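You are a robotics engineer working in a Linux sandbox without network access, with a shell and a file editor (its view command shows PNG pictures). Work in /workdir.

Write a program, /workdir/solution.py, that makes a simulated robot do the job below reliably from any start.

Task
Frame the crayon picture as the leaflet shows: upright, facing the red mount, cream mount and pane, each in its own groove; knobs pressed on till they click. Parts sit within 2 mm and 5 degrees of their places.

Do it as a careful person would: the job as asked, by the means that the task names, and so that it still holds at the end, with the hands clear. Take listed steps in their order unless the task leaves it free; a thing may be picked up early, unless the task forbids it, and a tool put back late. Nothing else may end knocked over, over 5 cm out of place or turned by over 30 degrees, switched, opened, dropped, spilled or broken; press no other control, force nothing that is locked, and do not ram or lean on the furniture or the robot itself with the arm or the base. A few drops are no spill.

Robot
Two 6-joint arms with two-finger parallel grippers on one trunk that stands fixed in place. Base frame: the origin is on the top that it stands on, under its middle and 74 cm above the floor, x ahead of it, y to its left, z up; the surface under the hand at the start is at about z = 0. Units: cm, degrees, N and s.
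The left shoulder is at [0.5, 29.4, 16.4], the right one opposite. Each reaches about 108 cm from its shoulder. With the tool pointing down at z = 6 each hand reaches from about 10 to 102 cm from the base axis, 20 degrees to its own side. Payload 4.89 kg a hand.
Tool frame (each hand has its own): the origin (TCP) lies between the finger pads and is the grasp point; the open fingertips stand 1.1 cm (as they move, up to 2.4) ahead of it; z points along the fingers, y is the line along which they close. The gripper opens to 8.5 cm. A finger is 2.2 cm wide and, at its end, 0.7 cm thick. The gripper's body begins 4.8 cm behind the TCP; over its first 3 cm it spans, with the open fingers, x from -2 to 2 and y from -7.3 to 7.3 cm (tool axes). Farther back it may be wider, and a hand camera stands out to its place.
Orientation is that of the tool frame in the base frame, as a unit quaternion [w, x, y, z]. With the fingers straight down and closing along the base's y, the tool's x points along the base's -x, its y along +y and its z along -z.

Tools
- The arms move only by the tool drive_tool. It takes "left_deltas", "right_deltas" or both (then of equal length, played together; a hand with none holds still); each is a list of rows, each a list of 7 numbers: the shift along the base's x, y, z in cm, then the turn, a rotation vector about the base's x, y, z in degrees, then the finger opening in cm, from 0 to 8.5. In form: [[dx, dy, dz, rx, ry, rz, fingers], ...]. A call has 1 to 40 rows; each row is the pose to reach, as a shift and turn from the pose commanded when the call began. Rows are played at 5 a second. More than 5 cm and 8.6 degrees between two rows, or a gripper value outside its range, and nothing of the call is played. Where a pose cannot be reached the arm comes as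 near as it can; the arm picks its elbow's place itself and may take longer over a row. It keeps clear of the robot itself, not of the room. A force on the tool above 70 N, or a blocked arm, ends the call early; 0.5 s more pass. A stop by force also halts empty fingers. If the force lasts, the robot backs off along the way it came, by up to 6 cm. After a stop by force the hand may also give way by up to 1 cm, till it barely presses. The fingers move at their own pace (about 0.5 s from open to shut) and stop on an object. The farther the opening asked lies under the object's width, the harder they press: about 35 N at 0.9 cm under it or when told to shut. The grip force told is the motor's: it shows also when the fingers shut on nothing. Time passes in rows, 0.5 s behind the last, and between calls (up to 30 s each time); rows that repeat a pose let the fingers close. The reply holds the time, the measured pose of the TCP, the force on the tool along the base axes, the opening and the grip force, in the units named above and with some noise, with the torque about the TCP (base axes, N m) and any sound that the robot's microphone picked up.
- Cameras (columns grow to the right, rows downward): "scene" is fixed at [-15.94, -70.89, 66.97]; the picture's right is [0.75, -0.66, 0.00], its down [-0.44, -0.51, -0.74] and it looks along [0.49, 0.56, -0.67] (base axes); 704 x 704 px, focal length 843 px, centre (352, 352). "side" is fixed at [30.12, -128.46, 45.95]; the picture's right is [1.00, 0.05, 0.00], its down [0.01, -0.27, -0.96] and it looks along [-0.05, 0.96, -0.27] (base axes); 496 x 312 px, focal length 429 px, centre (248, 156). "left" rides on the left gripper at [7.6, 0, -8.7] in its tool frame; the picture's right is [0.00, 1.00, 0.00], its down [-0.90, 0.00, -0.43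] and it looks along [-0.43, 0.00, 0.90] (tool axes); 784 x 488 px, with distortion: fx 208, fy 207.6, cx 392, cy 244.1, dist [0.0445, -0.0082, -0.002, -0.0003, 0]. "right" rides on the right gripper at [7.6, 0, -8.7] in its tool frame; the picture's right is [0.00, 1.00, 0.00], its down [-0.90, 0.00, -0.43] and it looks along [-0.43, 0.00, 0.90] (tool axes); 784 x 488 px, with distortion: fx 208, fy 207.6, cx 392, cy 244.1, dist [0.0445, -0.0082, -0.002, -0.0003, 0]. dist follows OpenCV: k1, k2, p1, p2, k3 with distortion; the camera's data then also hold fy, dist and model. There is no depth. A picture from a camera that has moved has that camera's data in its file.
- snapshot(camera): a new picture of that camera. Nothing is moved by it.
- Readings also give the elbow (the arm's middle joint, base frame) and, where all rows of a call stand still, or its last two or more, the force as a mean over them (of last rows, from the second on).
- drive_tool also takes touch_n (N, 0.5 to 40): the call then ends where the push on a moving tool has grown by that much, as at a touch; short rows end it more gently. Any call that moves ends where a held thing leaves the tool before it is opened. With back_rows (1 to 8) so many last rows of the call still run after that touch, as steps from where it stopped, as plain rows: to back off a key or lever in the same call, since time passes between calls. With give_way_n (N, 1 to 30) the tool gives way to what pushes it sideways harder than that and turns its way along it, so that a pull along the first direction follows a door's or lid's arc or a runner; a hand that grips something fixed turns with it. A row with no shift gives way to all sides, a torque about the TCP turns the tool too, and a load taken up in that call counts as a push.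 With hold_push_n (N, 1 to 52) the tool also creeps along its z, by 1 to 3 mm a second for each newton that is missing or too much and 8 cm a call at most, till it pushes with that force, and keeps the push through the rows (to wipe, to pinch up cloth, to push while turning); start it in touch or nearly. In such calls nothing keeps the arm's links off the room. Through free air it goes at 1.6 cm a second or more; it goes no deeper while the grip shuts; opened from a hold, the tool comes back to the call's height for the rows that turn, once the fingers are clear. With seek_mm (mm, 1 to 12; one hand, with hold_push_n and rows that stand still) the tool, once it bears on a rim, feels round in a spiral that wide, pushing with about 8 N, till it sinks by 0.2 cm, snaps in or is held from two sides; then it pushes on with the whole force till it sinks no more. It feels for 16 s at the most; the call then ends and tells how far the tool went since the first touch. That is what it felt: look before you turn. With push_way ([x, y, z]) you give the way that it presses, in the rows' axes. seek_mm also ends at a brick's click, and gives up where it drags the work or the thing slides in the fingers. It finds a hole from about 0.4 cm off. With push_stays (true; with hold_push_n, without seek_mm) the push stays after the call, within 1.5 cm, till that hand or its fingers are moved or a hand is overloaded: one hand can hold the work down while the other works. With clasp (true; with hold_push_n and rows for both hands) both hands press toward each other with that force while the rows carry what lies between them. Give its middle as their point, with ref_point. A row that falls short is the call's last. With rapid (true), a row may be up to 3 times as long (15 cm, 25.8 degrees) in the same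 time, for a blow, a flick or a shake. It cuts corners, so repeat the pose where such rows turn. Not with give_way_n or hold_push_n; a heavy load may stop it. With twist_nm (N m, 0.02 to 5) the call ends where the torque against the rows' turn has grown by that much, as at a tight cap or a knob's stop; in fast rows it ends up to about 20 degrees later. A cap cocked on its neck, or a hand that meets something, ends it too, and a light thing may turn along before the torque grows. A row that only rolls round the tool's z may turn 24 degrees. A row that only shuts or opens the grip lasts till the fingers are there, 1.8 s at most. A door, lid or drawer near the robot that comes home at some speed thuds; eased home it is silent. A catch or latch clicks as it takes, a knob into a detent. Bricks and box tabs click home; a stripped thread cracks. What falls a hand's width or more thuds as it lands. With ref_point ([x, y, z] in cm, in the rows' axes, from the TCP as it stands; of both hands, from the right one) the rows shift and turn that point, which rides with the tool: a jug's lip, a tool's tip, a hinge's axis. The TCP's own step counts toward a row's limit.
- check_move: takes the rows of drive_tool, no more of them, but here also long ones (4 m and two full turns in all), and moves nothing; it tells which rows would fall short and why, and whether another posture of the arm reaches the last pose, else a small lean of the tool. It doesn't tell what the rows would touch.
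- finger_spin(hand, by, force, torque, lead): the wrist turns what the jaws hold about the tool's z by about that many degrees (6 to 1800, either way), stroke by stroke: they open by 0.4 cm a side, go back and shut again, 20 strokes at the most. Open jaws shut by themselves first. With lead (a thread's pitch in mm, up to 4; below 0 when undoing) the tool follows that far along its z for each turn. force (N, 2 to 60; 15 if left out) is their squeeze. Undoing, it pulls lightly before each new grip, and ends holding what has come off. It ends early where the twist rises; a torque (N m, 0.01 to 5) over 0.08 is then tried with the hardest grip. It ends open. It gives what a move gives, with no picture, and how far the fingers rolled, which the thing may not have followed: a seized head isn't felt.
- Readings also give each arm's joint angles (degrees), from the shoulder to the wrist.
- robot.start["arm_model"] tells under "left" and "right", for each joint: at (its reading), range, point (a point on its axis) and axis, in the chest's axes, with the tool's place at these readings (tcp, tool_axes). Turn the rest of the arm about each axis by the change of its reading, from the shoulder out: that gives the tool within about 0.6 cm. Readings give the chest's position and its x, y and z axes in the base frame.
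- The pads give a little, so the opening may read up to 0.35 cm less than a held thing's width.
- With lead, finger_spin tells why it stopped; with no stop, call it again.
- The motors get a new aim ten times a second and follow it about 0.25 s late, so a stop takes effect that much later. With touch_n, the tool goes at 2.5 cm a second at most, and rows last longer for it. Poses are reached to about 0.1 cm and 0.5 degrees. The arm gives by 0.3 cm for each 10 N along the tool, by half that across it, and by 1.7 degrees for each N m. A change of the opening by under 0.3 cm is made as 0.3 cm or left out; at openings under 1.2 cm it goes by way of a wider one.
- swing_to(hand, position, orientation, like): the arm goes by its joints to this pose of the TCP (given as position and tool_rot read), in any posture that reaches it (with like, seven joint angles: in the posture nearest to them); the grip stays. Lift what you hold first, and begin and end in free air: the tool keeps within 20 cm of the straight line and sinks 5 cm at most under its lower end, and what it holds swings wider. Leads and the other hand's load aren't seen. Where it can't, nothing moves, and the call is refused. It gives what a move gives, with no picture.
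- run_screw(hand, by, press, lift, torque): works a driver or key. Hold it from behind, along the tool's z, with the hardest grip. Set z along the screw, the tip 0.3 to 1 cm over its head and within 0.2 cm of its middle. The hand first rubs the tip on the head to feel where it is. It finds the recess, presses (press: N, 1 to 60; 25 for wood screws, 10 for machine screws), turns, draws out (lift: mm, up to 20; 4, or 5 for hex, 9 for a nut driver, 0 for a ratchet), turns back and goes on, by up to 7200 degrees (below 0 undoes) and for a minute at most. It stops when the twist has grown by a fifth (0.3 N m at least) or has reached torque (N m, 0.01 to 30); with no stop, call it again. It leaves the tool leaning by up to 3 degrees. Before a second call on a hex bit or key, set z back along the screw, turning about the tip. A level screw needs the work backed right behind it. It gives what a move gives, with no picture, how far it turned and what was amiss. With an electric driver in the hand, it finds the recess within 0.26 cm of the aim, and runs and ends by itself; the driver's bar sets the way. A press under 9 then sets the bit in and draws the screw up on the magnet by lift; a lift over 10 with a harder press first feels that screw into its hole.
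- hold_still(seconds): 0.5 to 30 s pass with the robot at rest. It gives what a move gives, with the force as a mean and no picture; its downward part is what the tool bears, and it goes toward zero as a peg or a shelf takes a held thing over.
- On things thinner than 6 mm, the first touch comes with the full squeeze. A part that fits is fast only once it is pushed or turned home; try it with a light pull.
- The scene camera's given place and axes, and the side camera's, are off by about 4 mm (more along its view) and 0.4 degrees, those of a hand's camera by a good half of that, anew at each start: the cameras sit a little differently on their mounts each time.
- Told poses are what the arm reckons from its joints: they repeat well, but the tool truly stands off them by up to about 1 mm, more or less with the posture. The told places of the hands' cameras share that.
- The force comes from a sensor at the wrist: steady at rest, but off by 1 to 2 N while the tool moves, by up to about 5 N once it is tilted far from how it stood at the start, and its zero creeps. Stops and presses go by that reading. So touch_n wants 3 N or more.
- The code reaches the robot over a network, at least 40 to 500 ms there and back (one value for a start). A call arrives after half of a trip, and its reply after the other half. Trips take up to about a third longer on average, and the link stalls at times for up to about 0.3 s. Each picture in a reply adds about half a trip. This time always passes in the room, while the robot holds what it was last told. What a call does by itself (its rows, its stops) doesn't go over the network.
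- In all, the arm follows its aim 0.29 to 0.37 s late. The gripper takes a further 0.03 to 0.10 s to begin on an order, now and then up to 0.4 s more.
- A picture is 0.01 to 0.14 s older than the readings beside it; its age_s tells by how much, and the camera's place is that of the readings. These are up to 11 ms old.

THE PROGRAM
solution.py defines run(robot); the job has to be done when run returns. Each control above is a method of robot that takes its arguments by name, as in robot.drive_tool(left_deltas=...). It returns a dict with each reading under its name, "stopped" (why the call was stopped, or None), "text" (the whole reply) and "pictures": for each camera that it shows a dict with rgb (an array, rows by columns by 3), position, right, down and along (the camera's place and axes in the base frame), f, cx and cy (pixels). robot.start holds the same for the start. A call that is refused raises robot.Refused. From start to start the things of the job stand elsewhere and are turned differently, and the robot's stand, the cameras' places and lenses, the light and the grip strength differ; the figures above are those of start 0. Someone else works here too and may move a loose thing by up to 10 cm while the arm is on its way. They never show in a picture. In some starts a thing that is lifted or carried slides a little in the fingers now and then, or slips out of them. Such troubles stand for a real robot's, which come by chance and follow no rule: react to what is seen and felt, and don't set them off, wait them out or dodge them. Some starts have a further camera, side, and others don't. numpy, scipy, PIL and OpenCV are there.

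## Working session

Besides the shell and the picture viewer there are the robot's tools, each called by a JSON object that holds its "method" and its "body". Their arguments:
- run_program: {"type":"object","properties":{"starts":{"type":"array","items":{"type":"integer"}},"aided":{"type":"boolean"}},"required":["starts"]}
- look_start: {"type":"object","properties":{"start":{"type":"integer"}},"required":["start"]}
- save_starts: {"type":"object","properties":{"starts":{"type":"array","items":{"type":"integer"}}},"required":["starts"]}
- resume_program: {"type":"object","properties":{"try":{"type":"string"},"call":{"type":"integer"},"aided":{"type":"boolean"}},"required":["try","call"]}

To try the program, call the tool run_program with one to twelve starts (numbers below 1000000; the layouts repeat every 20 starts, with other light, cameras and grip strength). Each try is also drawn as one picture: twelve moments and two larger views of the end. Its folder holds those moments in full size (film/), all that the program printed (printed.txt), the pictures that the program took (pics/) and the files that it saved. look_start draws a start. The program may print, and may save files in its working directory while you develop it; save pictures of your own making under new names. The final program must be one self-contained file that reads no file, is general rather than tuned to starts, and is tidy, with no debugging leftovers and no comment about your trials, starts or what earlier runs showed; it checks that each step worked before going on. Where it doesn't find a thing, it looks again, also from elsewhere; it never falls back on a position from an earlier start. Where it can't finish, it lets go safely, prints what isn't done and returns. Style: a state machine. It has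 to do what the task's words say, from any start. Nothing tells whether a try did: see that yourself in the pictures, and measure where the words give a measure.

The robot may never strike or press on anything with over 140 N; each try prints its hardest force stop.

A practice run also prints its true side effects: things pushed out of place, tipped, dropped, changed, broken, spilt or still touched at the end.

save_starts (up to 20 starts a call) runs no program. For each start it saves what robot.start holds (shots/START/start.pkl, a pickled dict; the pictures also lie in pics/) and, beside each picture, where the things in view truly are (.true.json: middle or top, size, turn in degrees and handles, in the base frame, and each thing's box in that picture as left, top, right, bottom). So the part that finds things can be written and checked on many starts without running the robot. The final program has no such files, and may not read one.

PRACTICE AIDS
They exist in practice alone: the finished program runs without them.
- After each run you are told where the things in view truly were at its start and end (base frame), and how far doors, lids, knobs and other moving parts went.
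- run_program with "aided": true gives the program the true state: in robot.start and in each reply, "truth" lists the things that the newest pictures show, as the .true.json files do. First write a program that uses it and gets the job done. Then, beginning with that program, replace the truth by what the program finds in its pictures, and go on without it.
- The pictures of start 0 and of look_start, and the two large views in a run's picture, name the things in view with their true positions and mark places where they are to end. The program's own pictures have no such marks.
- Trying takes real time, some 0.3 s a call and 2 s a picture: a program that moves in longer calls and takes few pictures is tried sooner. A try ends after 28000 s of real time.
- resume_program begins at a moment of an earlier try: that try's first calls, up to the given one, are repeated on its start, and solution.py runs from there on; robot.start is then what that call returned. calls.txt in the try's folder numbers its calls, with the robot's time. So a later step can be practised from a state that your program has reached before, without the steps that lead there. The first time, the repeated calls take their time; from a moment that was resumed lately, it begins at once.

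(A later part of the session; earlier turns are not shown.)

```bash
cd /workdir; cat src/c_vision.py
```

```text
# --------------------------------------------------------------------------
# Pictures, and fitting shapes to their edges
# --------------------------------------------------------------------------

CAMERA_MOUNT = shift(7.6, 0, -8.75) @ turn(y=-25.5) @ turn(z=90)
PROFILE_STEP = 0.5
UNIT_STEPS = [nudge(1e-3 * row) for row in np.eye(6)]


def fingertip(opening):
    """How far the fingertips stand ahead of the TCP."""
    return 5.715 * np.sqrt(1 - (opening / 11.43 - 0.103) ** 2) - 3.285


def gripper_boxes(opening):
    """What the gripper hides, in the tool frame."""
    half, tip = opening / 2, fingertip(opening)
    boxes = [box(3.9, 4.5, (-16, -6.8)), box(2.0, 4.5, (-8, -4.8))]
    for side in (-1, 1):
        boxes += [box(1.15, (side * half, side * (half + 0.8)), (tip - 4, tip + 0.03)),
                  box(1.15, (side * (half + 0.7), side * (half + 1.6)), (tip - 4, tip - 0.3)),
                  box(2.0, (side * half, side * (half + 3.4)), (-8, tip - 3.5)),
                  box(2.0, (side * half, side * 7.4), (-8, tip - 5.5))]
    return boxes


class Unknown:
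    """A pose that pictures can correct; sigma tells how far it may be from its guess."""

    def __init__(self, pose, sigma=(0,) * 6):
        self.pose, self.pivot = pose, np.eye(4)
        self.expect(sigma)

    def expect(self, sigma):
        self.guess, self.sigma = self.pose.copy(), np.array(sigma, float)

    def stepped(self, step):
        return self.pose @ self.pivot @ step @ inverse(self.pivot)

    def strayed(self):
        return gap(self.guess @ self.pivot, self.pose @ self.pivot)


class Thing(Unknown):
    """A shape whose pose is given in the room, on its parent thing, or in a hand's tool frame."""

    def __init__(self, name, shape, pose, parent=None):
        super().__init__(pose)
        self.name, self.shape, self.parent = name, shape, parent

    def world(self, tools=None):
        if self.parent in HANDS:
            return tools[self.parent] @ self.pose
        return self.pose if self.parent is None else self.parent.world() @ self.pose


class View:
    """One picture of a hand camera, with both hands as they stood."""

    def __init__(self, picture, hand, tools, openings, mount):
        self.hand, self.tools, self.openings, self.mount = hand, tools, openings, mount
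        self.offset = Unknown(np.eye(4))
        self.focal = np.array([picture["f"], picture.get("fy", picture["f"])])
        self.centre = np.array([picture["cx"], picture["cy"]]) - 0.5
        self.dist = picture.get("dist", np.zeros(5))
        self.rgb = np.asarray(picture["rgb"], np.float32)
        smooth = cv2.GaussianBlur(self.rgb, (0, 0), 0.6)
        self.tone = 12 * np.sqrt(smooth + 20)
        grain = self.tone - cv2.GaussianBlur(self.tone, (0, 0), 1.5)
        self.faint = 0.5 + 1.2 * float(np.median(np.abs(grain)))
        self.colours = None

    def tool(self, hand):
        return self.tools[hand] @ self.offset.pose if hand == self.hand else self.tools[hand]

    def camera(self):
        return self.tool(self.hand) @ self.mount.pose

    def seen(self, thing):
        """The thing's pose in the camera's axes."""
        return inverse(self.camera()) @ thing.world({hand: self.tool(hand) for hand in HANDS})

    def pixels(self, points):
        """Pixels of points given in the camera's axes; far outside for what is out of view."""
        depth = np.maximum(points[..., 2], 1e-6)
        x, y = points[..., 0] / depth, points[..., 1] / depth
        ahead = x * x + y * y < 4.5
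        x, y = np.where(ahead, x, 0), np.where(ahead, y, 0)
        r2 = x * x + y * y
        k1, k2, p1, p2, k3 = self.dist
        radial = 1 + r2 * (k1 + r2 * (k2 + r2 * k3))
        u = x * radial + 2 * p1 * x * y + p2 * (r2 + 2 * x * x)
        v = y * radial + 2 * p2 * x * y + p1 * (r2 + 2 * y * y)
        return np.where(ahead[..., None], np.stack([u, v], -1) * self.focal + self.centre, -1e3)

    def inside(self, pixels, margin=4):
        size = np.array(self.rgb.shape[1::-1])
        return np.all((pixels > margin) & (pixels < size - 1 - margin), axis=-1)

    def hidden(self, points, things, own=None):
        """Which points (camera axes) lie behind a gripper or one of the things."""
        to_camera = inverse(self.camera())
        solids = [(to_camera @ self.tool(h), gripper_boxes(self.openings[h]), 0.05) for h in HANDS]
        solids += [(self.seen(t), t.shape.solids, -0.03 if t is own else 0.04) for t in things]
        blocked = np.zeros(points.shape[:-1], bool)
        for pose, boxes, grow in solids:
            eye = inverse(pose)[:3, 3]
            rays = points @ pose[:3, :3]
            reciprocal = 1 / np.where(np.abs(rays) < 1e-9, 1e-9, rays)
            reach = 1 if grow < 0 else 1 - 0.3 / np.linalg.norm(rays, axis=-1)
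            for low, high in boxes:
                a, b = (low - grow - eye) * reciprocal, (high + grow - eye) * reciprocal
                enter, leave = np.minimum(a, b).max(-1), np.maximum(a, b).min(-1)
                blocked |= (enter < leave) & (enter > 0) & (enter < reach)
        return blocked


def sample(image, pixels):
    """Bilinear values of an image at an array of pixels."""
    count = pixels[..., 0].size
    padded = np.zeros((-(-count // 1024) * 1024, 2), np.float32)
    padded[:count] = pixels.reshape(-1, 2)
    values = cv2.remap(image, padded.reshape(-1, 1024, 2), None, cv2.INTER_LINEAR,
                       borderMode=cv2.BORDER_REPLICATE)
    return values.reshape((-1,) + image.shape[2:])[:count].reshape(pixels.shape[:-1] + image.shape[2:])


class Trace:
    """The visible edges of one thing in one view, and the contrast found across them."""

    def __init__(self, view, thing, things, reach):
        self.view, self.thing = view, thing
        pose = view.seen(thing)
        edges = thing.shape.edges(inverse(pose)[:3, 3])
        spans = np.linalg.norm(edges[:, 1] - edges[:, 0], axis=1)
        ranges = np.linalg.norm(carry(pose, edges.mean(1)), axis=1)
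        counts = np.clip(np.round(spans / ranges * view.focal[0] / 7), 1, 30).astype(int)
        self.edge = np.repeat(np.arange(len(edges)), counts)
        along = np.concatenate([(np.arange(n) + 0.5) / n for n in counts])
        start, run = edges[self.edge, 0], (edges[:, 1] - edges[:, 0])[self.edge]
        points = start + run * along[:, None]
        half = 0.4 * run / counts[self.edge, None]
        ends = np.stack([carry(pose, points - half), carry(pose, points + half)])
        tips = view.pixels(ends)
        tangent = tips[1] - tips[0]
        length = np.linalg.norm(tangent, axis=1)
        keep = view.inside(tips).all(0) & (length > 1.0)
        keep &= ~view.hidden(ends, [thing] + [t for t in things if t is not thing], thing).any(0)
        self.points, self.edge, tangent = points[keep], self.edge[keep], tangent[keep]
        self.weight = np.minimum(length[keep] / 5, 1)
        self.normal = tangent[:, ::-1] * (1, -1) / length[keep, None]
        self.origin = self.project()
        self.offsets = np.arange(-reach, reach + 0.01, PROFILE_STEP)
        self.profile = self.contrast(tangent) if keep.any() else np.zeros((0, len(self.offsets)))

    def contrast(self, tangent):
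        offsets = np.r_[self.offsets[0] - PROFILE_STEP, self.offsets, self.offsets[-1] + PROFILE_STEP]
        strip = (self.origin[:, None, None] + offsets[None, :, None, None] * self.normal[:, None, None]
                 + np.linspace(-0.5, 0.5, 5)[None, None, :, None] * tangent[:, None, None])
        tones = sample(self.view.tone, strip).mean(2)
        return np.linalg.norm(tones[:, 2:] - tones[:, :-2], axis=-1) / np.sqrt(3)

    def project(self):
        return self.view.pixels(carry(self.view.seen(self.thing), self.points))

    def moved(self):
        """How far each sample has gone across its edge since the picture was read."""
        return np.sum((self.project() - self.origin) * self.normal, axis=1)

    def slopes(self, unknowns):
        """Pixels across each edge for a unit step in each of the unknowns' six ways."""
        base, result = self.moved(), np.zeros((len(self.points), 6 * len(unknowns)))
        for index, unknown in enumerate(unknowns):
            if unknown in (self.thing, self.thing.parent, self.view.offset, self.view.mount):
                pose = unknown.pose
                for way in np.flatnonzero(unknown.sigma):
                    unknown.pose = unknown.stepped(UNIT_STEPS[way])
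                    result[:, 6 * index + way] = (self.moved() - base) * 1e3
                    unknown.pose = pose
        return result

    def peaks(self):
        """Places across each edge where the contrast peaks, and how clear each peak is."""
        left, middle, right = self.profile[:, :-2], self.profile[:, 1:-1], self.profile[:, 2:]
        is_peak = (middle > left) & (middle >= right)
        bend = np.minimum(left - 2 * middle + right, -1e-6)
        places = self.offsets[1:-1] + PROFILE_STEP * np.clip(0.5 * (left - right) / bend, -1, 1)
        rival = 0.25 * ndimage.maximum_filter1d(middle, 13, axis=1)
        clear = middle ** 2 / (middle ** 2 + (1.5 * self.view.faint) ** 2 + rival ** 2)
        return places, np.where(is_peak, clear, 0)

    def match(self, width):
        """Each sample's distance to the best peak within about width pixels, and its worth."""
        places, clear = self.peaks()
        apart = places - self.moved()[:, None]
        worth = clear / (1 + (apart / width) ** 2) ** 2
        best = worth.argmax(1)[:, None]
        return np.take_along_axis(apart, best, 1)[:, 0], np.take_along_axis(worth, best, 1)[:, 0]

    def support(self):
        """The share of the visible edges that the picture shows where the shape has them."""
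        if self.weight.sum() < 4:
            return 0.0
        return float(np.average(self.match(2.0)[1], weights=self.weight))


def search(thing, views, things, spread):
    """Move a thing to where its edges meet the most contrast, within spread (six half ranges)."""
    ways = np.flatnonzero(spread)
    spread, kept = np.array(spread, float)[ways], thing.sigma
    thing.sigma = np.isin(np.arange(6), ways).astype(float)
    traces = [Trace(view, thing, things, 24) for view in views]
    slopes = np.vstack([t.slopes([thing])[:, ways] for t in traces])
    thing.sigma = kept
    if len(slopes) < 4:
        return
    weight = np.concatenate([t.weight for t in traces])
    ridges = np.vstack([np.pad(t.peaks()[1], ((0, 0), (1, 1))) for t in traces])
    rows, middle = np.arange(len(slopes)), ridges.shape[1] // 2
    chance = np.random.default_rng(0)
    starts = np.vstack([np.zeros(len(ways)), chance.uniform(-1, 1, (2500, len(ways)))])
    for blur, scatter in ((2.0, 0.2), (1.3, 0.07), (0.8, 0.025), (0.8, 0)):
        kernel = np.exp(-0.5 * (np.arange(-12, 13) * PROFILE_STEP / blur) ** 2)
        padded = np.pad(ridges, ((0, 0), (12, 12)))
        field = np.max([k * padded[:, i:i + ridges.shape[1]] for i, k in enumerate(kernel)], axis=0)
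        columns = np.round((starts * spread) @ slopes.T / PROFILE_STEP).astype(int) + middle
        scores = field[rows, np.clip(columns, 0, 2 * middle)] @ weight / weight.sum()
        best = starts[np.argsort(0.01 * (starts ** 2).sum(1) - scores)[:25]]
        starts = np.vstack([best, np.repeat(best, 50, 0) + chance.normal(0, scatter, (1250, len(ways)))])
    step = np.zeros(6)
    step[ways] = best[0] * spread
    thing.pose = thing.stepped(nudge(step))


def refine(fitted, views, things, widths=(2.0, 1.2, 0.8)):
    """Least-squares fit of all free poses to the edges; returns each fitted thing's support."""
    unknowns = list(fitted) + [v.offset for v in views] + list({id(v.mount): v.mount for v in views}.values())
    unknowns = [u for u in unknowns if u.sigma.any()]
    sigma = np.concatenate([u.sigma for u in unknowns] + [np.zeros(0)])
    free = sigma > 0
    for width in widths:
        traces = [Trace(view, thing, things, 6) for view in views for thing in fitted]
        traces = [t for t in traces if len(t.points)]
        if not traces or not free.any():
            break
        slopes = np.vstack([t.slopes(unknowns) for t in traces])[:, free]
        for _ in range(4):
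            apart, worth = map(np.concatenate, zip(*[t.match(width) for t in traces]))
            weight = worth * np.concatenate([t.weight for t in traces]) / 0.7 ** 2
            off = np.concatenate([u.strayed() for u in unknowns])[free]
            normal = slopes.T @ (slopes * weight[:, None]) + np.diag(sigma[free] ** -2)
            step = np.zeros(len(sigma))
            step[free] = np.linalg.solve(normal, slopes.T @ (weight * apart) - off / sigma[free] ** 2)
            for unknown, own_step in zip(unknowns, step.reshape(-1, 6)):
                unknown.pose = unknown.stepped(nudge(own_step))
    return [support(thing, [t for t in traces if t.thing is thing]) for thing in fitted]


def support(thing, traces):
    amounts = [t.weight.sum() for t in traces]
    return float(np.average([t.support() for t in traces], weights=amounts)) if sum(amounts) > 0 else 0.0
```

```bash
cd /workdir; cat src/d_find.py src/e_arm.py src/f_rig.py; cat dev.py
```

```text
# --------------------------------------------------------------------------
# Finding things anywhere on the table
# --------------------------------------------------------------------------

CELL = 0.3
TABLE_X, TABLE_Y = np.arange(2, 70, CELL), np.arange(-78, 72, CELL)


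def ramp(value, zero, one):
    return np.clip((value - zero) / (one - zero), 0, 1)


def colours(view):
    """How much each pixel has of each of the kit's colours, with the table taken as grey."""
    if view.colours is None:
        tones = np.log(cv2.GaussianBlur(view.rgb, (0, 0), 0.8) + 4)
        upper = tones[:len(tones) // 2:3, ::3].reshape(-1, 3)
        upper = upper[upper.mean(1) > np.log(50)]
        vivid = np.ptp(upper, axis=1)
        tones = tones - np.median(upper[vivid <= np.percentile(vivid, 25)], axis=0)
        red, yellow, light = tones[..., 0] - tones[..., 1], tones[..., 1] - tones[..., 2], tones.mean(2)
        dull = np.maximum(np.abs(red), np.abs(yellow))
        found = {
            "wood": ramp(yellow, 0.1, 0.2) * ramp(red - 0.75 * yellow, 0.05, 0) * ramp(light, -0.6, -0.3),
            "walnut": ramp(red, 0.08, 0.18) * ramp(red - 0.68 * yellow, -0.03, 0.04) * ramp(red, 0.85, 0.7),
            "brass": ramp(yellow, 0.38, 0.55) * ramp(red - 0.45 * yellow, 0.06, -0.02) * ramp(light, -1.2, -0.8),
            "red": ramp(red, 0.5, 0.8),
            "grey": ramp(dull, 0.16, 0.08) * ramp(light, 0.4, 0.2),
            "white": ramp(dull, 0.22, 0.14) * ramp(light, 0.1, 0.35),
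            "cream": ramp(yellow, 0.1, 0.17) * ramp(red - 0.5 * yellow, 0.04, 0),
            "sky": ramp(red + yellow, -0.02, -0.12),
            "grass": ramp(red, 0, -0.1) * ramp(yellow, 0.15, 0.35),
        }
        found.update({"not " + name: 1 - found[name] for name in ("brass", "white")})
        view.colours = {name: value.astype(np.float32) for name, value in found.items()}
    return view.colours


def colour_share(colour, thing, points, views, things):
    """The mean of a colour over those of a thing's points that the views show, or None."""
    values = []
    for view in views:
        seen = carry(view.seen(thing), points)
        pixels = view.pixels(seen)
        clear = view.inside(pixels) & ~view.hidden(seen, [t for t in things if t is not thing])
        values += list(sample(colours(view)[colour], pixels)[clear])
    return float(np.mean(values)) if values else None


def looks_right(thing, views, things):
    """How well the thing's colours are shown where it is thought to be, from 0 to 1."""
    shares = [colour_share(cue, thing, points, views, things)
              for cue, points in thing.shape.marks if not cue.startswith("edge")]
    return min((share for share in shares if share is not None), default=0.0)


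class TopView:
    """Pictures laid out on level planes over the table, to slide shapes over."""

    def __init__(self, views):
        self.views, self.planes, self.maps = views, {}, {}

    def plane(self, height):
        if height not in self.planes:
            x, y = np.meshgrid(TABLE_X, TABLE_Y, indexing="ij")
            layers = []
            for view in self.views:
                points = carry(inverse(view.camera()), np.stack([x, y, np.full_like(x, height)], -1))
                pixels = view.pixels(points)
                clear = np.kron(~view.hidden(points[::3, ::3], []), np.ones((3, 3), bool))[:len(x), :x.shape[1]]
                clear = ndimage.binary_erosion(clear & view.inside(pixels), iterations=2)
                layers.append((view, pixels, clear.astype(np.float32)))
            self.planes[height] = layers
        return self.planes[height]

    def fuse(self, height, layers):
        weights = [clear for _, _, clear in self.plane(height)]
        return (sum(w * layer for w, layer in zip(weights, layers)) + 0.003) / (sum(weights) + 0.01)

    def colour(self, name, height):
        if (name, height) not in self.maps:
            layers = [sample(colours(view)[name], pixels) for view, pixels, _ in self.plane(height)]
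            self.maps[name, height] = self.fuse(height, layers)
        return self.maps[name, height]

    def edge(self, direction, height):
        """How clearly an edge runs across the direction (degrees) at or next to each cell."""
        if ("edge", height) not in self.maps:
            tensors = []
            for view, pixels, _ in self.plane(height):
                dx, dy = np.gradient(sample(view.tone, pixels) / view.faint, axis=(0, 1))
                tensors.append([cv2.blur(t.mean(2), (2, 2)) for t in (dx * dx - dy * dy, 2 * dx * dy)])
            self.maps["edge", height] = tensors
        c, s = float(np.cos(np.radians(2 * direction))), float(np.sin(np.radians(2 * direction)))
        energies = [np.maximum(c * a + s * b, 0) for a, b in self.maps["edge", height]]
        return self.fuse(height, [cv2.dilate(e / (e + 6), np.ones((3, 3), np.uint8)) for e in energies])

    def candidates(self, shape, rest, yaws, count=4):
        """The likeliest poses of a shape that lies as rest says, turned by one of the yaws."""
        best = np.zeros((len(TABLE_X), len(TABLE_Y)), np.float32)
        best_yaw, border = np.zeros_like(best), 90
        for yaw in yaws:
            pose, score = turn(z=yaw) @ rest, 1.0
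            for cue, points in shape.marks:
                points, total = carry(pose, points), 0.0
                for height in set(np.round(points[:, 2], 1)):
                    if cue.startswith("edge"):
                        axis = pose[:3, "xy".index(cue[-1])]
                        field = self.edge(np.degrees(np.arctan2(axis[1], axis[0])), height)
                    else:
                        field = self.colour(cue, height)
                    field = np.pad(field, border)
                    level = points[np.round(points[:, 2], 1) == height]
                    for i, j in np.round(level[:, :2] / CELL).astype(int) + border:
                        total = total + field[i:i + best.shape[0], j:j + best.shape[1]]
                score = score * total / len(points)
            best_yaw[score > best] = yaw
            best = np.maximum(best, score)
        best = best ** (1 / len(shape.marks))
        result = []
        for _ in range(count):
            i, j = np.unravel_index(cv2.blur(best, (2, 2)).argmax(), best.shape)
            if best[i, j] > 0.25:
                result.append(flat(TABLE_X[i], TABLE_Y[j], 0, best_yaw[i, j]) @ rest)
            best[max(i - 9, 0):i + 10, max(j - 9, 0):j + 10] = 0
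        return result


# --------------------------------------------------------------------------
# The arms' bulk, to keep them off the room, each other and themselves
# --------------------------------------------------------------------------

UPPER_ARM, FOREARM, WRIST_OFFSET, WRIST_LINK, WRIST_TO_TCP = 42.5, 39.2, 13.4, 10.0, 24.2
UP = np.array([0.0, 0.0, 1.0])


def beads(start, end, radius, count):
    """Spheres (x, y, z, radius) strung from start to end."""
    return np.c_[np.linspace(start, end, count), np.full(count, radius)]


def hand_spheres(opening):
    """The gripper and its camera in the tool frame, without the finger pads."""
    half, tip = opening / 2, fingertip(opening)
    spheres = [beads((0, 0, -8.6), (0, 0, -17), 4.4, 4), [(8.0, 0, -10.3, 3.0), (5.0, 0, -12.5, 2.0)]]
    for side in (-1, 1):
        spheres += [beads((0, side * (half + 1.1), tip - 4.6), (0, side * 5.0, -6.5), 2.0, 3)]
    return np.vstack(spheres)


def pad_spheres(opening):
    half, tip = opening / 2, fingertip(opening)
    return np.vstack([beads((x, side * (half + 0.5), tip - 0.5), (x, side * (half + 0.7), tip - 3), 0.55, 3)
                      for x in (-0.6, 0.6) for side in (-1, 1)])


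def place_spheres(pose, spheres):
    return np.c_[carry(pose, spheres[:, :3]), spheres[:, 3]]


def sphere_gap(first, second):
    distance = np.linalg.norm(first[:, None, :3] - second[None, :, :3], axis=-1)
    return float((distance - first[:, None, 3] - second[None, :, 3]).min())


def box_gap(spheres, pose, boxes):
    boxes = np.array(boxes)
    local = carry(inverse(pose), spheres[:, :3])[:, None]
    beyond = np.maximum(boxes[None, :, 0] - local, local - boxes[None, :, 1])
    distance = np.linalg.norm(np.maximum(beyond, 0), axis=-1) + np.minimum(beyond.max(-1), 0)
    return float((distance - spheres[:, None, 3]).min())


class Posture:
    """Where an arm's links are, elbow up, when its tool has a given pose."""

    def __init__(self, shoulder, tool, opening):
        side, axis = np.sign(shoulder[1]), tool[:3, 2]
        wrist = tool[:3, 3] - WRIST_TO_TCP * axis
        out = (wrist - shoulder)[:2]
        span = np.linalg.norm(out)
        heading = np.arctan2(out[1], out[0]) + side * np.arcsin(min(WRIST_OFFSET / span, 1))
        ahead = np.array([np.cos(heading), np.sin(heading), 0])
        inward = side * np.array([ahead[1], -ahead[0], 0])
        link = side * np.cross(inward, axis)
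        square = np.linalg.norm(link)
        link /= max(square, 1e-6)
        knuckle = wrist - WRIST_LINK * link
        far, high = (knuckle - shoulder) @ ahead, knuckle[2] - shoulder[2]
        stretch = np.hypot(far, high)
        bend = (UPPER_ARM ** 2 + stretch ** 2 - FOREARM ** 2) / (2 * UPPER_ARM * stretch)
        rise = np.arctan2(high, far) + np.arccos(np.clip(bend, -1, 1))
        elbow = shoulder + UPPER_ARM * (np.cos(rise) * ahead + np.sin(rise) * UP)

        self.heading = side * np.degrees(heading)
        self.roll = np.degrees(np.arctan2(link @ tool[:3, 1], -link @ tool[:3, 0]))
        self.reached = (span > WRIST_OFFSET + 3 and 16 < stretch < UPPER_ARM + FOREARM - 2
                        and square > 0.35 and abs(self.roll) < 172 and np.degrees(rise) < 175)
        self.root = np.vstack([beads(shoulder - 14 * UP, shoulder + 1 * UP, 6.8, 4),
                               beads(shoulder + 4 * inward, shoulder + 15.8 * inward, 6.2, 4),
                               beads(shoulder + 13.8 * inward, elbow + 13.8 * inward, 5.2, 12)])
        self.middle = np.vstack([beads(elbow + 2 * inward, elbow + 15 * inward, 6.0, 4),
                                 beads(elbow + 0.7 * inward, knuckle - 12.7 * inward, 4.3, 12),
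                                 beads(knuckle - 14 * inward, knuckle, 4.3, 5)])
        self.end = np.vstack([beads(knuckle - link, wrist + link, 4.3, 4),
                              beads(wrist - 2 * axis, wrist + 6 * axis, 4.3, 3),
                              place_spheres(tool, hand_spheres(opening))])
        self.pads = place_spheres(tool, pad_spheres(opening))
        self.spheres = np.vstack([self.root, self.middle, self.end])

    def own_gap(self):
        return min(sphere_gap(np.vstack([self.end, self.pads]), self.root),
                   sphere_gap(self.end[7:], self.middle[:16]))


# --------------------------------------------------------------------------
# Moving and looking
# --------------------------------------------------------------------------

ROOM_MARGIN, LOAD_MARGIN, OWN_MARGIN, ARM_MARGIN = 1.2, 0.5, 4.3, 4.0
FARTHEST_X = 68.0
DOWN = turn(y=180)


def split_pose(pose):
    """A tool pose as x, y, z, the two parts of its swing from straight down, and its yaw."""
    axis = np.cross(-UP, pose[:3, 2])
    swing = axis[:2] / max(np.linalg.norm(axis), 1e-9) * np.degrees(np.arccos(np.clip(-pose[2, 2], -1, 1)))
    return np.r_[pose[:3, 3], swing, yaw_of(turn(*-swing) @ pose @ inverse(DOWN))]


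def join_pose(values):
    return rigid(values[:3]) @ turn(*values[3:5]) @ turn(z=values[5]) @ DOWN


def strides(waypoints, shift_step, turn_step):
    """Tool poses along a chain of split poses, easing in and out of each leg."""
    poses = []
    for start, end in zip(waypoints, waypoints[1:]):
        size = max(np.linalg.norm((end - start)[:3]) / shift_step,
                   (np.linalg.norm((end - start)[3:5]) + abs(end[5] - start[5])) / turn_step)
        if size > 1e-3:
            speeds = np.r_[0.5, np.ones(int(size)), 0.5]
            poses += [join_pose(start + (end - start) * t) for t in np.cumsum(speeds) / speeds.sum()]
    return poses


class Rig:
    """The robot with its latest readings, and what is known of the things around it."""

    def __init__(self, robot):
        self.robot, self.reading, self.things = robot, robot.start, []
        self.mounts = {hand: Unknown(CAMERA_MOUNT) for hand in HANDS}
        self.grips = {hand: min(self.opening(hand), 8.5) for hand in HANDS}
        self.shoulders = {hand: np.add(robot.start["arm_model"][hand]["point"][0], robot.start["chest position"])
                          for hand in HANDS}

    # Readings

    def tool(self, hand):
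        w, x, y, z = self.reading[hand + "_tool_rot"]
        return rigid(self.reading[hand + "_position"], Rotation.from_quat([x, y, z, w]).as_matrix())

    def tools(self):
        return {hand: self.tool(hand) for hand in HANDS}

    def opening(self, hand):
        return self.reading[hand + "_grip_width"]

    def force(self, hand):
        return np.array(self.reading[hand + "_ft_force"])

    def load(self, hand):
        return next((thing for thing in self.things if thing.parent == hand), None)

    def look(self, hand):
        picture = self.robot.snapshot(camera=hand)["pictures"][hand]
        axes = Rotation.from_matrix(np.c_[picture["right"], picture["down"], picture["along"]]).as_matrix()
        tools = self.tools()
        tools[hand][:3, :3] = axes @ CAMERA_MOUNT[:3, :3].T
        return View(picture, hand, tools, {h: self.opening(h) for h in HANDS}, self.mounts[hand])

    # Plain moves

    def rows(self, hand, poses, start):
        return [[float(v) for v in (*(pose[:3, 3] - start[:3, 3]), *rotvec(pose[:3, :3] @ start[:3, :3].T),
                                    self.grips[hand])] for pose in poses]

    def drive(self, hand, poses, grip=None, **options):
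        """Play the poses; returns why the robot stopped early, or None."""
        if grip is not None:
            self.grips[hand] = grip
        poses, start = list(poses) + [poses[-1]], self.tool(hand)
        while poses:
            turned = [np.linalg.norm(gap(start, pose)[3:]) > 160 for pose in poses[:40]]
            count = turned.index(True) if any(turned) else len(turned)
            self.reading = self.robot.drive_tool(**{hand + "_deltas": self.rows(hand, poses[:count], start)}, **options)
            if self.reading["stopped"]:
                return self.reading["stopped"]
            poses, start = poses[count:], poses[count - 1]
        return None

    def straight(self, hand, goal, step=1.5, **options):
        """Go in a straight line, step cm a row."""
        start, end = split_pose(self.tool(hand)), split_pose(goal)
        end[5] = start[5] + wrap(end[5] - start[5])
        return self.drive(hand, strides([start, end], step, 4) or [goal], **options)

    def settle(self, hand, goal):
        """Take out the little by which a move misses its goal."""
        for _ in range(3):
            off = gap(self.tool(hand), goal)
            if np.linalg.norm(off[:3]) < 0.04 and np.linalg.norm(off[3:]) < 0.2:
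                break
            self.straight(hand, goal)

    def set_grip(self, hand, opening):
        self.drive(hand, [self.tool(hand)] * 3, opening)

    # Moves that keep clear of things

    def posture(self, hand, tool=None, opening=None):
        return Posture(self.shoulders[hand], self.tool(hand) if tool is None else tool,
                       self.opening(hand) if opening is None else opening)

    def others(self, hand):
        """Spheres over the other arm and what it holds."""
        other, load = OTHER[hand], self.load(OTHER[hand])
        posture = self.posture(other)
        held = [place_spheres(load.world(self.tools()), load.shape.spheres())] if load else []
        return np.vstack([posture.spheres, posture.pads] + held)

    def clearance(self, hand, tool, opening, others, load=None, working_on=None):
        """The room to spare (cm) with the tool at a pose; load is spheres in the tool frame.

        With working_on, that thing and the finger pads are left out: they are meant to touch.
        """
        posture = self.posture(hand, tool, opening)
        if not posture.reached:
            return -99.0
        body = posture.spheres if working_on else np.vstack([posture.spheres, posture.pads])
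        spare = [posture.own_gap() - OWN_MARGIN, FARTHEST_X - (body[:, 0] + body[:, 3]).max()]
        moving = body[4:] + (0, 0, 0, ROOM_MARGIN)
        if load is not None:
            load = place_spheres(tool, load)
            spare.append(sphere_gap(load, posture.root) - 2.0)
            moving, body = np.vstack([moving, load + (0, 0, 0, LOAD_MARGIN)]), np.vstack([body, load])
        if others is not None:
            spare.append(sphere_gap(body, others) - ARM_MARGIN)
        spare.append((moving[:, 2] - moving[:, 3]).min())
        spare += [box_gap(moving, thing.world(), thing.shape.bulk) for thing in self.things
                  if thing is not working_on and thing.parent not in HANDS]
        return min(spare)

    def route(self, hand, goal, opening=None):
        """A chain of split poses that leads the hand clear of everything to goal, or None."""
        opening = max(self.opening(hand), opening or 0)
        others, thing = self.others(hand), self.load(hand)
        load = place_spheres(thing.pose, thing.shape.spheres()) if thing else None
        start, end = split_pose(self.tool(hand)), split_pose(goal)
        first, last = self.posture(hand), self.posture(hand, goal)
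        side = np.sign(self.shoulders[hand][1])
        sweep = side * (last.heading - first.heading) + last.roll * -1 + first.roll
        end[5] = start[5] + sweep + wrap(end[5] - start[5] - sweep)

        def spare(pose):
            return self.clearance(hand, pose, opening, others, load)

        if spare(goal) < -0.6:
            return None
        least = min(0.0, spare(goal), max(spare(self.tool(hand)), -4.0)) - 0.1
        chance = np.random.default_rng(1)
        chains = [[start, end]]
        heights = [max(start[2], end[2]) + rise for rise in (0, 4, 8, 13, 19, 26)]
        for height in heights:
            chains.append([start, np.r_[start[:2], height, start[3:]], np.r_[end[:2], height, end[3:]], end])
        for index in range(40):
            _, up, over, _ = chains[1 + index % len(heights)]
            via = (up + over) / 2 + chance.normal(0, 1, 6) * (10, 10, 3, 8, 8, 20)
            chains.append([start, up, via, over, end] if index % 3 else [start, via, end])
        for chain in chains:
            poses = strides(chain, 1.5, 6)
            order = np.argsort(np.arange(len(poses)) % 5, kind="stable")
            if all(spare(poses[i]) >= least for i in order):
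                return chain
        return None

    def travel(self, hand, goal, grip=None):
        """Go to a pose through free air; False if there is no clear way."""
        chain = self.route(hand, goal, grip)
        if chain is None:
            return False
        pace = (2.5, 6.0) if self.load(hand) else (4.0, 8.0)
        stopped = self.drive(hand, strides(chain, *pace) or [goal], grip)
        off = gap(self.tool(hand), goal)
        if stopped or np.linalg.norm(off[:3]) > 0.6 or np.linalg.norm(off[3:]) > 2:
            raise Trouble(f"the {hand} arm did not arrive ({stopped or 'it fell short'})")
        return True

    def travel_to_any(self, hand, goals, grip=None):
        return any(self.travel(hand, goal, grip) for goal in goals)

    def vantages(self, hand, points, facings, distance, keep_off=None):
        """Clear poses, best first, whose camera sees all the points from about one of the facings."""
        chance, count, centre = np.random.default_rng(2), 12000, np.mean(points, axis=0)
        facings = np.array(facings, float) / np.linalg.norm(facings, axis=1, keepdims=True)
        wanted = facings[chance.integers(len(facings), size=count)]
        ways = wanted + chance.normal(0, 1, (count, 3)) * chance.uniform(0.05, 0.5, (count, 1))
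        ways /= np.linalg.norm(ways, axis=1, keepdims=True)
        ranges = distance * chance.uniform(0.9, 1.5, count)
        swings = chance.normal(0, 1, (count, 3)) * (1, 1, 0) * chance.uniform(0, 30, (count, 1))
        yaws = chance.uniform(-180, 180, (count, 1)) * UP
        axes = (Rotation.from_rotvec(swings, degrees=True) * Rotation.from_rotvec(yaws, degrees=True)).as_matrix()
        axes = axes @ DOWN[:3, :3]
        eyes = centre + ways * ranges[:, None]
        seen = (np.array(points)[None] - eyes[:, None]) @ (axes @ CAMERA_MOUNT[:3, :3])
        across, down = (seen[..., i] / np.maximum(seen[..., 2], 1e-6) for i in (0, 1))
        fits = np.all((np.abs(across) < 1.2) & (down > -0.95) & (down < 0.08), axis=1)
        cost = (np.degrees(np.arccos(np.clip(np.sum(ways * wanted, 1), -1, 1))) + 40 * ranges / distance
                + 0.3 * np.linalg.norm(swings, axis=1) + 10 * np.abs(across).max(1))
        others = self.others(hand) if keep_off is None else keep_off
        order = np.flatnonzero(fits)[np.argsort(cost[fits])]
        found = 0
        for index in order[:1500]:
            pose = rigid(eyes[index] - axes[index] @ CAMERA_MOUNT[:3, 3], axes[index])
            if abs(self.posture(hand, pose).roll) < 150 and self.clearance(hand, pose, 5, others) > 0.7:
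                yield pose
                found += 1
                if found == 8:
                    return
import pickle,glob,json,os
src=''.join(open(f).read() for f in sorted(glob.glob('/workdir/src/*.py')))
open('/workdir/tmp/all.py','w').write(src)
exec(compile(src,'/workdir/tmp/all.py','exec'))
np.set_printoptions(precision=3,suppress=True,linewidth=200)
def camT(c):
    M=np.c_[c['right'],c['down'],c['along']]
    return rigid(c['position'],Rotation.from_matrix(M).as_matrix())
def qT(p,q): return rigid(p,Rotation.from_quat([q[1],q[2],q[3],q[0]]).as_matrix())
def overlay(view,fitted,things=(),scale=2,crop=None,width=1.5):
    im=cv2.resize(view.rgb[...,::-1].astype(np.uint8),None,fx=scale,fy=scale,interpolation=cv2.INTER_CUBIC)
    pts=[]
    for th in fitted:
        t=Trace(view,th,things,6)
        if not len(t.points): continue
        a,w=t.match(width)
        for o,n,ww in zip(t.origin,t.normal,w):
            p=(o+0.5)*scale-0.5; d=np.array([n[1],-n[0]])*scale*0.8
            cv2.line(im,tuple(((p-d)*16).astype(int).tolist()),tuple(((p+d)*16).astype(int).tolist()),(0,255,0) if ww>0.4 else (0,0,255),1,cv2.LINE_AA,4)
        pts.append(t.origin)
    if crop=='auto' and pts:
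        P=np.vstack(pts); lo=np.maximum(P.min(0)-15,0).astype(int); hi=(P.max(0)+15).astype(int); crop=(*lo,*hi)
    if crop is not None and crop!='auto': im=im[int(crop[1]*scale):int(crop[3]*scale),int(crop[0]*scale):int(crop[2]*scale)]
    return im
def tile(ims,cols,out='/workdir/tmp/a.png',size=None):
    if size:
        ims=[cv2.resize(i,None,fx=min(size[0]/i.shape[1],size[1]/i.shape[0]),fy=min(size[0]/i.shape[1],size[1]/i.shape[0]),interpolation=cv2.INTER_AREA) for i in ims]
    H=max(i.shape[0] for i in ims);W=max(i.shape[1] for i in ims)
    ims=[cv2.copyMakeBorder(i,0,H-i.shape[0],0,W-i.shape[1],0) for i in ims]
    while len(ims)%cols: ims.append(np.zeros_like(ims[0]))
    cv2.imwrite(out,np.vstack([np.hstack(ims[r:r+cols]) for r in range(0,len(ims),cols)]))
def fitdims(make,x0,things_of,views,iters=6,width=1.0,others=()):
    """joint fit of shape dimensions (numeric) and poses"""
    x=np.array(x0,float)
    for it in range(iters):
        sh=make(x)
        for t in things_of: t.shape=sh
        refine(things_of,views,list(things_of)+list(others),(width,))
        unk=list(things_of)+[v.offset for v in views]+list({id(v.mount):v.mount for v in views}.values())
        unk=[u for u in unk if u.sigma.any()]
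        sig=np.concatenate([u.sigma for u in unk]); free=sig>0
        J=[];A=[];W=[]
        for v in views:
            for th in things_of:
                th.shape=sh
                t=Trace(v,th,list(things_of)+list(others),6)
                if not len(t.points): continue
                eye=inverse(v.seen(th))[:3,3]
                E=sh.edges(eye); e=E[t.edge]; al=np.linalg.norm(t.points-e[:,0],axis=1)/np.linalg.norm(e[:,1]-e[:,0],axis=1)
                cols=[]
                for k in range(len(x)):
                    x2=x.copy();x2[k]+=1e-5;E2=make(x2).edges(eye)
                    if len(E2)!=len(E): cols.append(np.zeros(len(al)));continue
                    e2=E2[t.edge];p2=e2[:,0]+(e2[:,1]-e2[:,0])*al[:,None]
                    c=np.sum((v.pixels(carry(v.seen(th),p2))-t.origin)*t.normal,1)*1e5
                    cols.append(np.where(np.abs(c)<500,c,0))
                a,w=t.match(width)
                J.append(np.c_[t.slopes(unk)[:,free],np.array(cols).T]);A.append(a);W.append(w*t.weight/0.49)
        J=np.vstack(J);A=np.concatenate(A);W=np.concatenate(W)
        off=np.r_[np.concatenate([gap(u.guess,u.pose) for u in unk])[free],np.zeros(len(x))]
        pr=np.r_[sig[free]**-2,np.full(len(x),10.)]
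        N=J.T@(J*W[:,None])+np.diag(pr); st=np.linalg.solve(N,J.T@(W*A)-off*pr)
        x+=st[-len(x):]; s=np.zeros(len(sig)); s[free]=st[:-len(x)]
        for u,o in zip(unk,s.reshape(-1,6)): u.pose=u.pose@nudge(o)
    print('dims',x,'sd',np.sqrt(np.diag(np.linalg.inv(N)))[-len(x):],'rms',np.sqrt(np.average(A**2,weights=W)))
    return x
def truth_things(T):
    out=[]
    for t in T:
        n,c,y=t['name'],t['centre'],t['yaw']; z=t['foot_top_z'][0]
        if 'foot' in n: out.append(Thing('foot',foot_shape(),flat(c[0],c[1],0,y)))
        elif 'post' in n: out.append(Thing('post',post_shape(),flat(c[0],c[1],z,y)))
        elif 'rail' in n: out.append(Thing('rail',rail_shape(),flat(c[0],c[1],z,y)))
        elif 'knob' in n: out.append(Thing('knob',knob_shape(),flat(c[0],c[1],z,y)))
        elif 'board' in n: out.append(Thing('sheet board' if 'sheet' in n else 'parts board',board_shape(),flat(c[0],c[1],0,y)))
        elif 'leaflet' in n: out.append(Thing('leaflet',leaflet_shape(),flat(c[0],c[1],0,y+90)@shift(-9.65)))
        else:
            k='red' if 'red' in n else 'cream' if 'cream' in n else 'pane' if 'pane' in n else 'picture'
            sh=sheet_shape({'red':(2.05,1.52),'cream':(1.45,.92)}.get(k),k=='pane')
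            out.append(Thing(k,sh,flat(*c,y)@turn(x=-t['tilt'])@shift(z=-6.04)))
    return out
def load_start(i):
    s=pickle.load(open(f'/workdir/shots/{i}/start.pkl','rb')); T={}
    for f in sorted(glob.glob(f'/workdir/shots/{i}/pics/*.true.json')):
        for t in json.load(open(f))['things']: T[(t['name'],tuple(t['centre']))]=t
    tools={h:qT(s[h+'_position'],s[h+'_tool_rot']) for h in HANDS}
    V={h:View(s['pictures'][h],h,tools,{h:8.5 for h in HANDS},Unknown(CAMERA_MOUNT)) for h in HANDS}
    return s,truth_things(T.values()),V
```

View /workdir/start0/pics/000_scene.png

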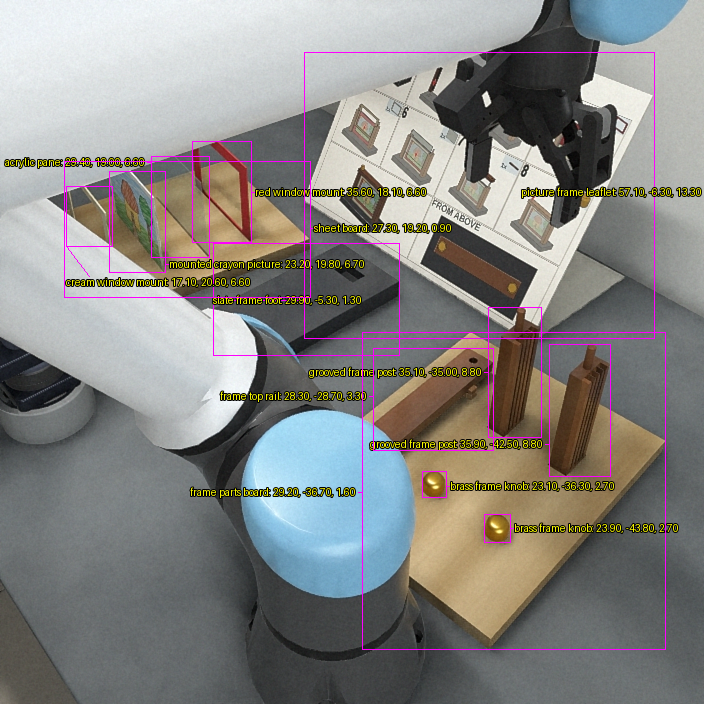

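```bash
cd /workdir; cat solution.py; ls runs/002_start0 runs/003_start20 runs/004_start0; ls runs/002_start0/pics | head -80; cat t1.py; cat mont.py; cat shots/0/pics/000_scene.true.json | head -c 3000
```

```text
import numpy as np, cv2, pickle, time
from scipy.spatial.transform import Rotation as R
np.set_printoptions(precision=3,suppress=True,linewidth=200)
def quat2R(q): return R.from_quat([q[1],q[2],q[3],q[0]])
def tool(yaw, pitch=0, roll=0):
    return R.from_euler('z',yaw,degrees=True)*R.from_euler('y',pitch,degrees=True)*R.from_euler('x',roll,degrees=True)*R.from_quat([0,1,0,0])
LOG=[]
class A:
    def __init__(s, robot):
        s.r=robot; s.last=robot.start
        s.p={h:np.array(robot.start[h+'_position'],float) for h in('left','right')}
        s.R={h:quat2R(robot.start[h+'_tool_rot']) for h in('left','right')}
    def move(s,h,p,Rt,g=8.5,**kw):
        d=np.array(p,float)-s.p[h]; rv=(Rt*s.R[h].inv()).as_rotvec(degrees=True)
        n=int(max(1,np.ceil(np.linalg.norm(d)/4),np.ceil(np.linalg.norm(rv)/8)))
        rows=[list(d*(i+1)/n)+list(rv*(i+1)/n)+[g] for i in range(n)]
        out=s.r.drive_tool(**{h+'_deltas':rows+rows[-1:]},**kw)
        s.p[h]=np.array(p,float); s.R[h]=Rt; s.last=out
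        if np.linalg.norm(np.array(out[h+'_position'])-p)>0.4:
            print('SHORT',h,p,out[h+'_position'],out['text'][:300])
            s.p[h]=np.array(out[h+'_position'],float); s.R[h]=quat2R(out[h+'_tool_rot'])
        return out
    def check(s,h,poses,g=1.5):
        rows=[list(np.array(p,float)-s.p[h])+list((Rt*s.R[h].inv()).as_rotvec(degrees=True))+[g] for p,Rt in poses]
        o=s.r.check_move(**{h+'_deltas':rows})
        LOG.append((h,[(p,Rt.as_quat()) for p,Rt in poses],o['text'],{k:s.last[k] for k in s.last if 'joint' in k or 'position' in k or 'tool_rot' in k}))
        return o['text']
def short(t):
    if t.startswith('every'): return 'ok'
    i=t.find('(row'); return t[i+5:i+70].split(';')[0].replace('the arm would meet','')[:24]
def run(robot):
    a=A(robot)
    a.move('right',[45,-50,35],tool(0),1.5)
    a.move('left',[40,25,32],tool(0),1.5)
    P=[(17.1,20.6),(18.1,33),(18.8,38.1),(22.6,44.3),(25.9,43.9),(24.9,38.1),(28.6,42.9),(32,44.3)]
    print('LEFT sheets')
    for p in P:
        print(p,[(y,t,short(a.check('left',[((p[0]+8,p[1]-8,32),tool(y,t)),((*p,18),tool(y,t)),((*p,14),tool(y,t))]))) for y,t in [(-90,0),(90,0),(90,20),(90,-20),(90,40),(90,-40),(-90,20),(-90,-20)]])
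    a.move('left',[45,75,35],tool(0),1.5)
    a.move('right',[40,0,32],tool(0),1.5)
    print('RIGHT sheets')
    for p in P:
        print(p,[(y,t,short(a.check('right',[((p[0],p[1]-8,28),tool(y,t)),((*p,18),tool(y,t)),((*p,14),tool(y,t))]))) for y,t in [(-90,0),(90,0),(90,15),(90,-15),(90,-30)]])
    a.move('right',[35,-35,28],tool(0),3.5)
    print('RIGHT knobs')
    for p in [(23.1,-36.3),(23.9,-43.8),(22.6,-23.5),(23.3,-31),(27,-42.6),(28.2,-39.8),(29.6,-43.7)]:
        print(p,[(y,t,short(a.check('right',[((p[0]+3,p[1],15),tool(y,t)),((*p,4.3),tool(y,t))],3.5))) for y,t in [(0,0),(-90,0),(90,0),(0,10),(0,20),(30,10),(30,20),(-30,20),(-120,-10),(-120,-20)]])
    pickle.dump(LOG,open('log.pkl','wb'))
runs/002_start0:
calls.txt
film
film.png
pics
printed.txt
solution.py

runs/003_start20:
calls.txt
film
film.png
log.pkl
pics
printed.txt
solution.py

runs/004_start0:
calls.txt
film
film.png
log.pkl
pics
printed.txt
solution.py
000_left.json
000_left.png
000_right.json
000_right.png
000_scene.json
000_scene.png
000_side.json
000_side.png
002_right.json
002_right.png
005_left.json
005_left.png
008_left.json
008_left.png
010_left.json
010_left.png
013_left.json
013_left.png
015_left.json
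015_left.png
017_left.json
017_left.png
020_left.json
020_left.png
022_left.json
022_left.png
026_left.json
026_left.png
028_left.json
028_left.png
032_right.json
032_right.png
034_right.json
034_right.png
036_right.json
036_right.png
039_right.json
039_right.png
041_right.json
041_right.png
043_right.json
043_right.png
046_scene.json
046_scene.png
exec(open('dev.py').read())
import time
s,T,V=load_start(0)
for yaw in (0,30,-60):
    P=Posture(np.array([6,42,16.4]),hand_pose((40,20,30),yaw),3);Q=Posture(np.array([6,-42,16.4]),hand_pose((40,-20,30),yaw),3);print(yaw,P.heading,P.roll,Q.heading,Q.roll)
print(split_pose(hand_pose((40,20,30),50,20)),np.abs(join_pose(split_pose(hand_pose((40,20,30),50,20)))-hand_pose((40,20,30),50,20)).max())
import cv2,numpy as np,sys
# usage: mont.py out cols scale [crop x0,y0,x1,y1 or -] files...
out,cols,sc,crop=sys.argv[1],int(sys.argv[2]),float(sys.argv[3]),sys.argv[4]
ims=[]
for f in sys.argv[5:]:
    rot=f.endswith(':r'); f=f[:-2] if rot else f
    im=cv2.imread(f)
    if crop!='-':
        x0,y0,x1,y1=map(int,crop.split(',')); im=im[y0:y1,x0:x1]
    if rot: im=im[::-1,::-1]
    im=cv2.resize(im,None,fx=sc,fy=sc,interpolation=cv2.INTER_CUBIC if sc>1 else cv2.INTER_AREA)
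    cv2.putText(im,f.split('/')[-1][:-4],(4,14),0,0.45,(0,255,255),1)
    ims.append(im)
H=max(i.shape[0] for i in ims);W=max(i.shape[1] for i in ims)
ims=[cv2.copyMakeBorder(i,0,H-i.shape[0],0,W-i.shape[1],0) for i in ims]
while len(ims)%cols: ims.append(np.zeros_like(ims[0]))
cv2.imwrite(out,np.vstack([np.hstack(ims[r:r+cols]) for r in range(0,len(ims),cols)]))
{"time_s": 0.0, "things": [{"name": "slate frame foot", "centre": [29.9, -5.3, 1.3], "size": [25.0, 11.0, 2.6], "yaw": -180.0, "tilt": 0, "foot_top_z": [0.0, 2.6], "box": [213, 243, 399, 355]}, {"name": "grooved frame post", "centre": [35.1, -35.0, 8.8], "size": [2.0, 3.6, 16.4], "yaw": -84.0, "tilt": 0, "foot_top_z": [0.6, 17.0], "box": [488, 307, 541, 437]}, {"name": "grooved frame post", "centre": [35.9, -42.5, 8.8], "size": [2.0, 3.6, 16.4], "yaw": -84.0, "tilt": 0, "foot_top_z": [0.6, 17.0], "box": [549, 344, 610, 476]}, {"name": "frame top rail", "centre": [28.3, -28.7, 3.3], "size": [21.2, 3.6, 1.4], "yaw": 6.0, "tilt": 0, "foot_top_z": [2.6, 4.0], "box": [373, 348, 493, 450]}, {"name": "mounted crayon picture", "centre": [23.2, 19.8, 6.7], "size": [17.1, 0.2, 12.1], "yaw": -98.0, "tilt": 2, "foot_top_z": [0.6, 12.7], "box": [109, 171, 165, 272]}, {"name": "red window mount", "centre": [35.6, 18.1, 6.6], "size": [17.1, 0.2, 12.1], "yaw": -98.0, "tilt": 3, "foot_top_z": [0.6, 12.7], "box": [192, 141, 251, 242]}, {"name": "cream window mount", "centre": [17.1, 20.6, 6.6], "size": [17.1, 0.2, 12.1], "yaw": -98.0, "tilt": 3, "foot_top_z": [0.6, 12.7], "box": [66, 186, 112, 246]}, {"name": "acrylic pane", "centre": [29.4, 19.0, 6.6], "size": [17.1, 0.2, 12.1], "yaw": -98.0, "tilt": 2, "foot_top_z": [0.6, 12.7], "box": [151, 156, 209, 257]}, {"name": "brass frame knob", "centre": [23.1, -36.3, 2.7], "size": [2.2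, 2.2, 1.7], "yaw": -84.0, "tilt": 0, "foot_top_z": [1.8, 3.5], "box": [422, 471, 446, 497]}, {"name": "brass frame knob", "centre": [23.9, -43.8, 2.7], "size": [2.2, 2.2, 1.7], "yaw": -84.0, "tilt": 0, "foot_top_z": [1.8, 3.5], "box": [484, 514, 510, 542]}, {"name": "picture frame leaflet", "centre": [57.1, -6.3, 13.3], "size": [42.0, 19.3, 26.5], "yaw": -89.0, "tilt": 0, "foot_top_z": [0.0, 26.5], "box": [304, 52, 654, 338]}, {"name": "frame parts board", "centre": [29.2, -36.7, 1.6], "size": [25.0, 30.0, 3.2], "yaw": -84.0, "tilt": 0, "foot_top_z": [0.0, 3.2], "box": [362, 332, 665, 649]}, {"name": "sheet board", "centre": [27.3, 19.2, 0.9], "size": [25.0, 30.0, 1.8], "yaw": -98.0, "tilt": 0, "foot_top_z": [0.0, 1.8], "box": [64, 161, 310, 297]}]}
```

```bash
cd /workdir; ls runs/002_start0/pics/*.png runs/003_start20/pics/*.png; python3 mont.py tmp/a.png 3 0.66 - runs/002_start0/pics/0{02_right,05_left,08_left,13_left,17_left,22_left,32_right,36_right,41_right}.png; cat runs/002_start0/calls.txt | head -60
```

```text
runs/002_start0/pics/000_left.png
runs/002_start0/pics/000_right.png
runs/002_start0/pics/000_scene.png
runs/002_start0/pics/000_side.png
runs/002_start0/pics/002_right.png
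runs/002_start0/pics/005_left.png
runs/002_start0/pics/008_left.png
runs/002_start0/pics/010_left.png
runs/002_start0/pics/013_left.png
runs/002_start0/pics/015_left.png
runs/002_start0/pics/017_left.png
runs/002_start0/pics/020_left.png
runs/002_start0/pics/022_left.png
runs/002_start0/pics/026_left.png
runs/002_start0/pics/028_left.png
runs/002_start0/pics/032_right.png
runs/002_start0/pics/034_right.png
runs/002_start0/pics/036_right.png
runs/002_start0/pics/039_right.png
runs/002_start0/pics/041_right.png
runs/002_start0/pics/043_right.png
runs/002_start0/pics/046_scene.png
runs/003_start20/pics/000_left.png
runs/003_start20/pics/000_right.png
runs/003_start20/pics/000_scene.png
runs/003_start20/pics/000_side.png
runs/003_start20/pics/009_right.png
runs/003_start20/pics/012_right.png
runs/003_start20/pics/016_right.png
runs/003_start20/pics/018_right.png
runs/003_start20/pics/023_right.png
runs/003_start20/pics/029_right.png
runs/003_start20/pics/032_right.png
runs/003_start20/pics/034_right.png
runs/003_start20/pics/037_right.png
runs/003_start20/pics/039_right.png
runs/003_start20/pics/042_right.png
runs/003_start20/pics/044_right.png
runs/003_start20/pics/046_right.png
runs/003_start20/pics/049_right.png
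runs/003_start20/pics/053_right.png
runs/003_start20/pics/056_right.png
runs/003_start20/pics/060_right.png
runs/003_start20/pics/063_right.png
runs/003_start20/pics/067_right.png
runs/003_start20/pics/070_right.png
runs/003_start20/pics/072_scene.png
1 1.3 s drive_tool
2 1.5 s snapshot
3 3.4 s drive_tool
4 4.8 s drive_tool
5 5.0 s snapshot
6 6.6 s drive_tool
7 6.8 s snapshot
8 8.7 s drive_tool
9 8.9 s snapshot
10 10.4 s drive_tool
11 10.6 s snapshot
12 12.5 s drive_tool
13 12.7 s snapshot
14 14.7 s drive_tool
15 14.9 s snapshot
16 16.4 s drive_tool
17 16.6 s snapshot
18 18.1 s drive_tool
19 18.3 s snapshot
20 20.4 s drive_tool
21 22.7 s drive_tool
22 22.9 s snapshot
23 24.4 s drive_tool
24 24.6 s snapshot
25 26.7 s drive_tool
26 28.4 s drive_tool
27 28.6 s snapshot
28 29.9 s drive_tool
29 30.1 s snapshot
30 31.3 s drive_tool
31 31.4 s snapshot
32 34.8 s drive_tool
33 34.9 s snapshot
34 36.7 s drive_tool
35 36.8 s snapshot
36 38.0 s drive_tool
37 38.1 s snapshot
38 40.1 s drive_tool
39 40.2 s snapshot
```

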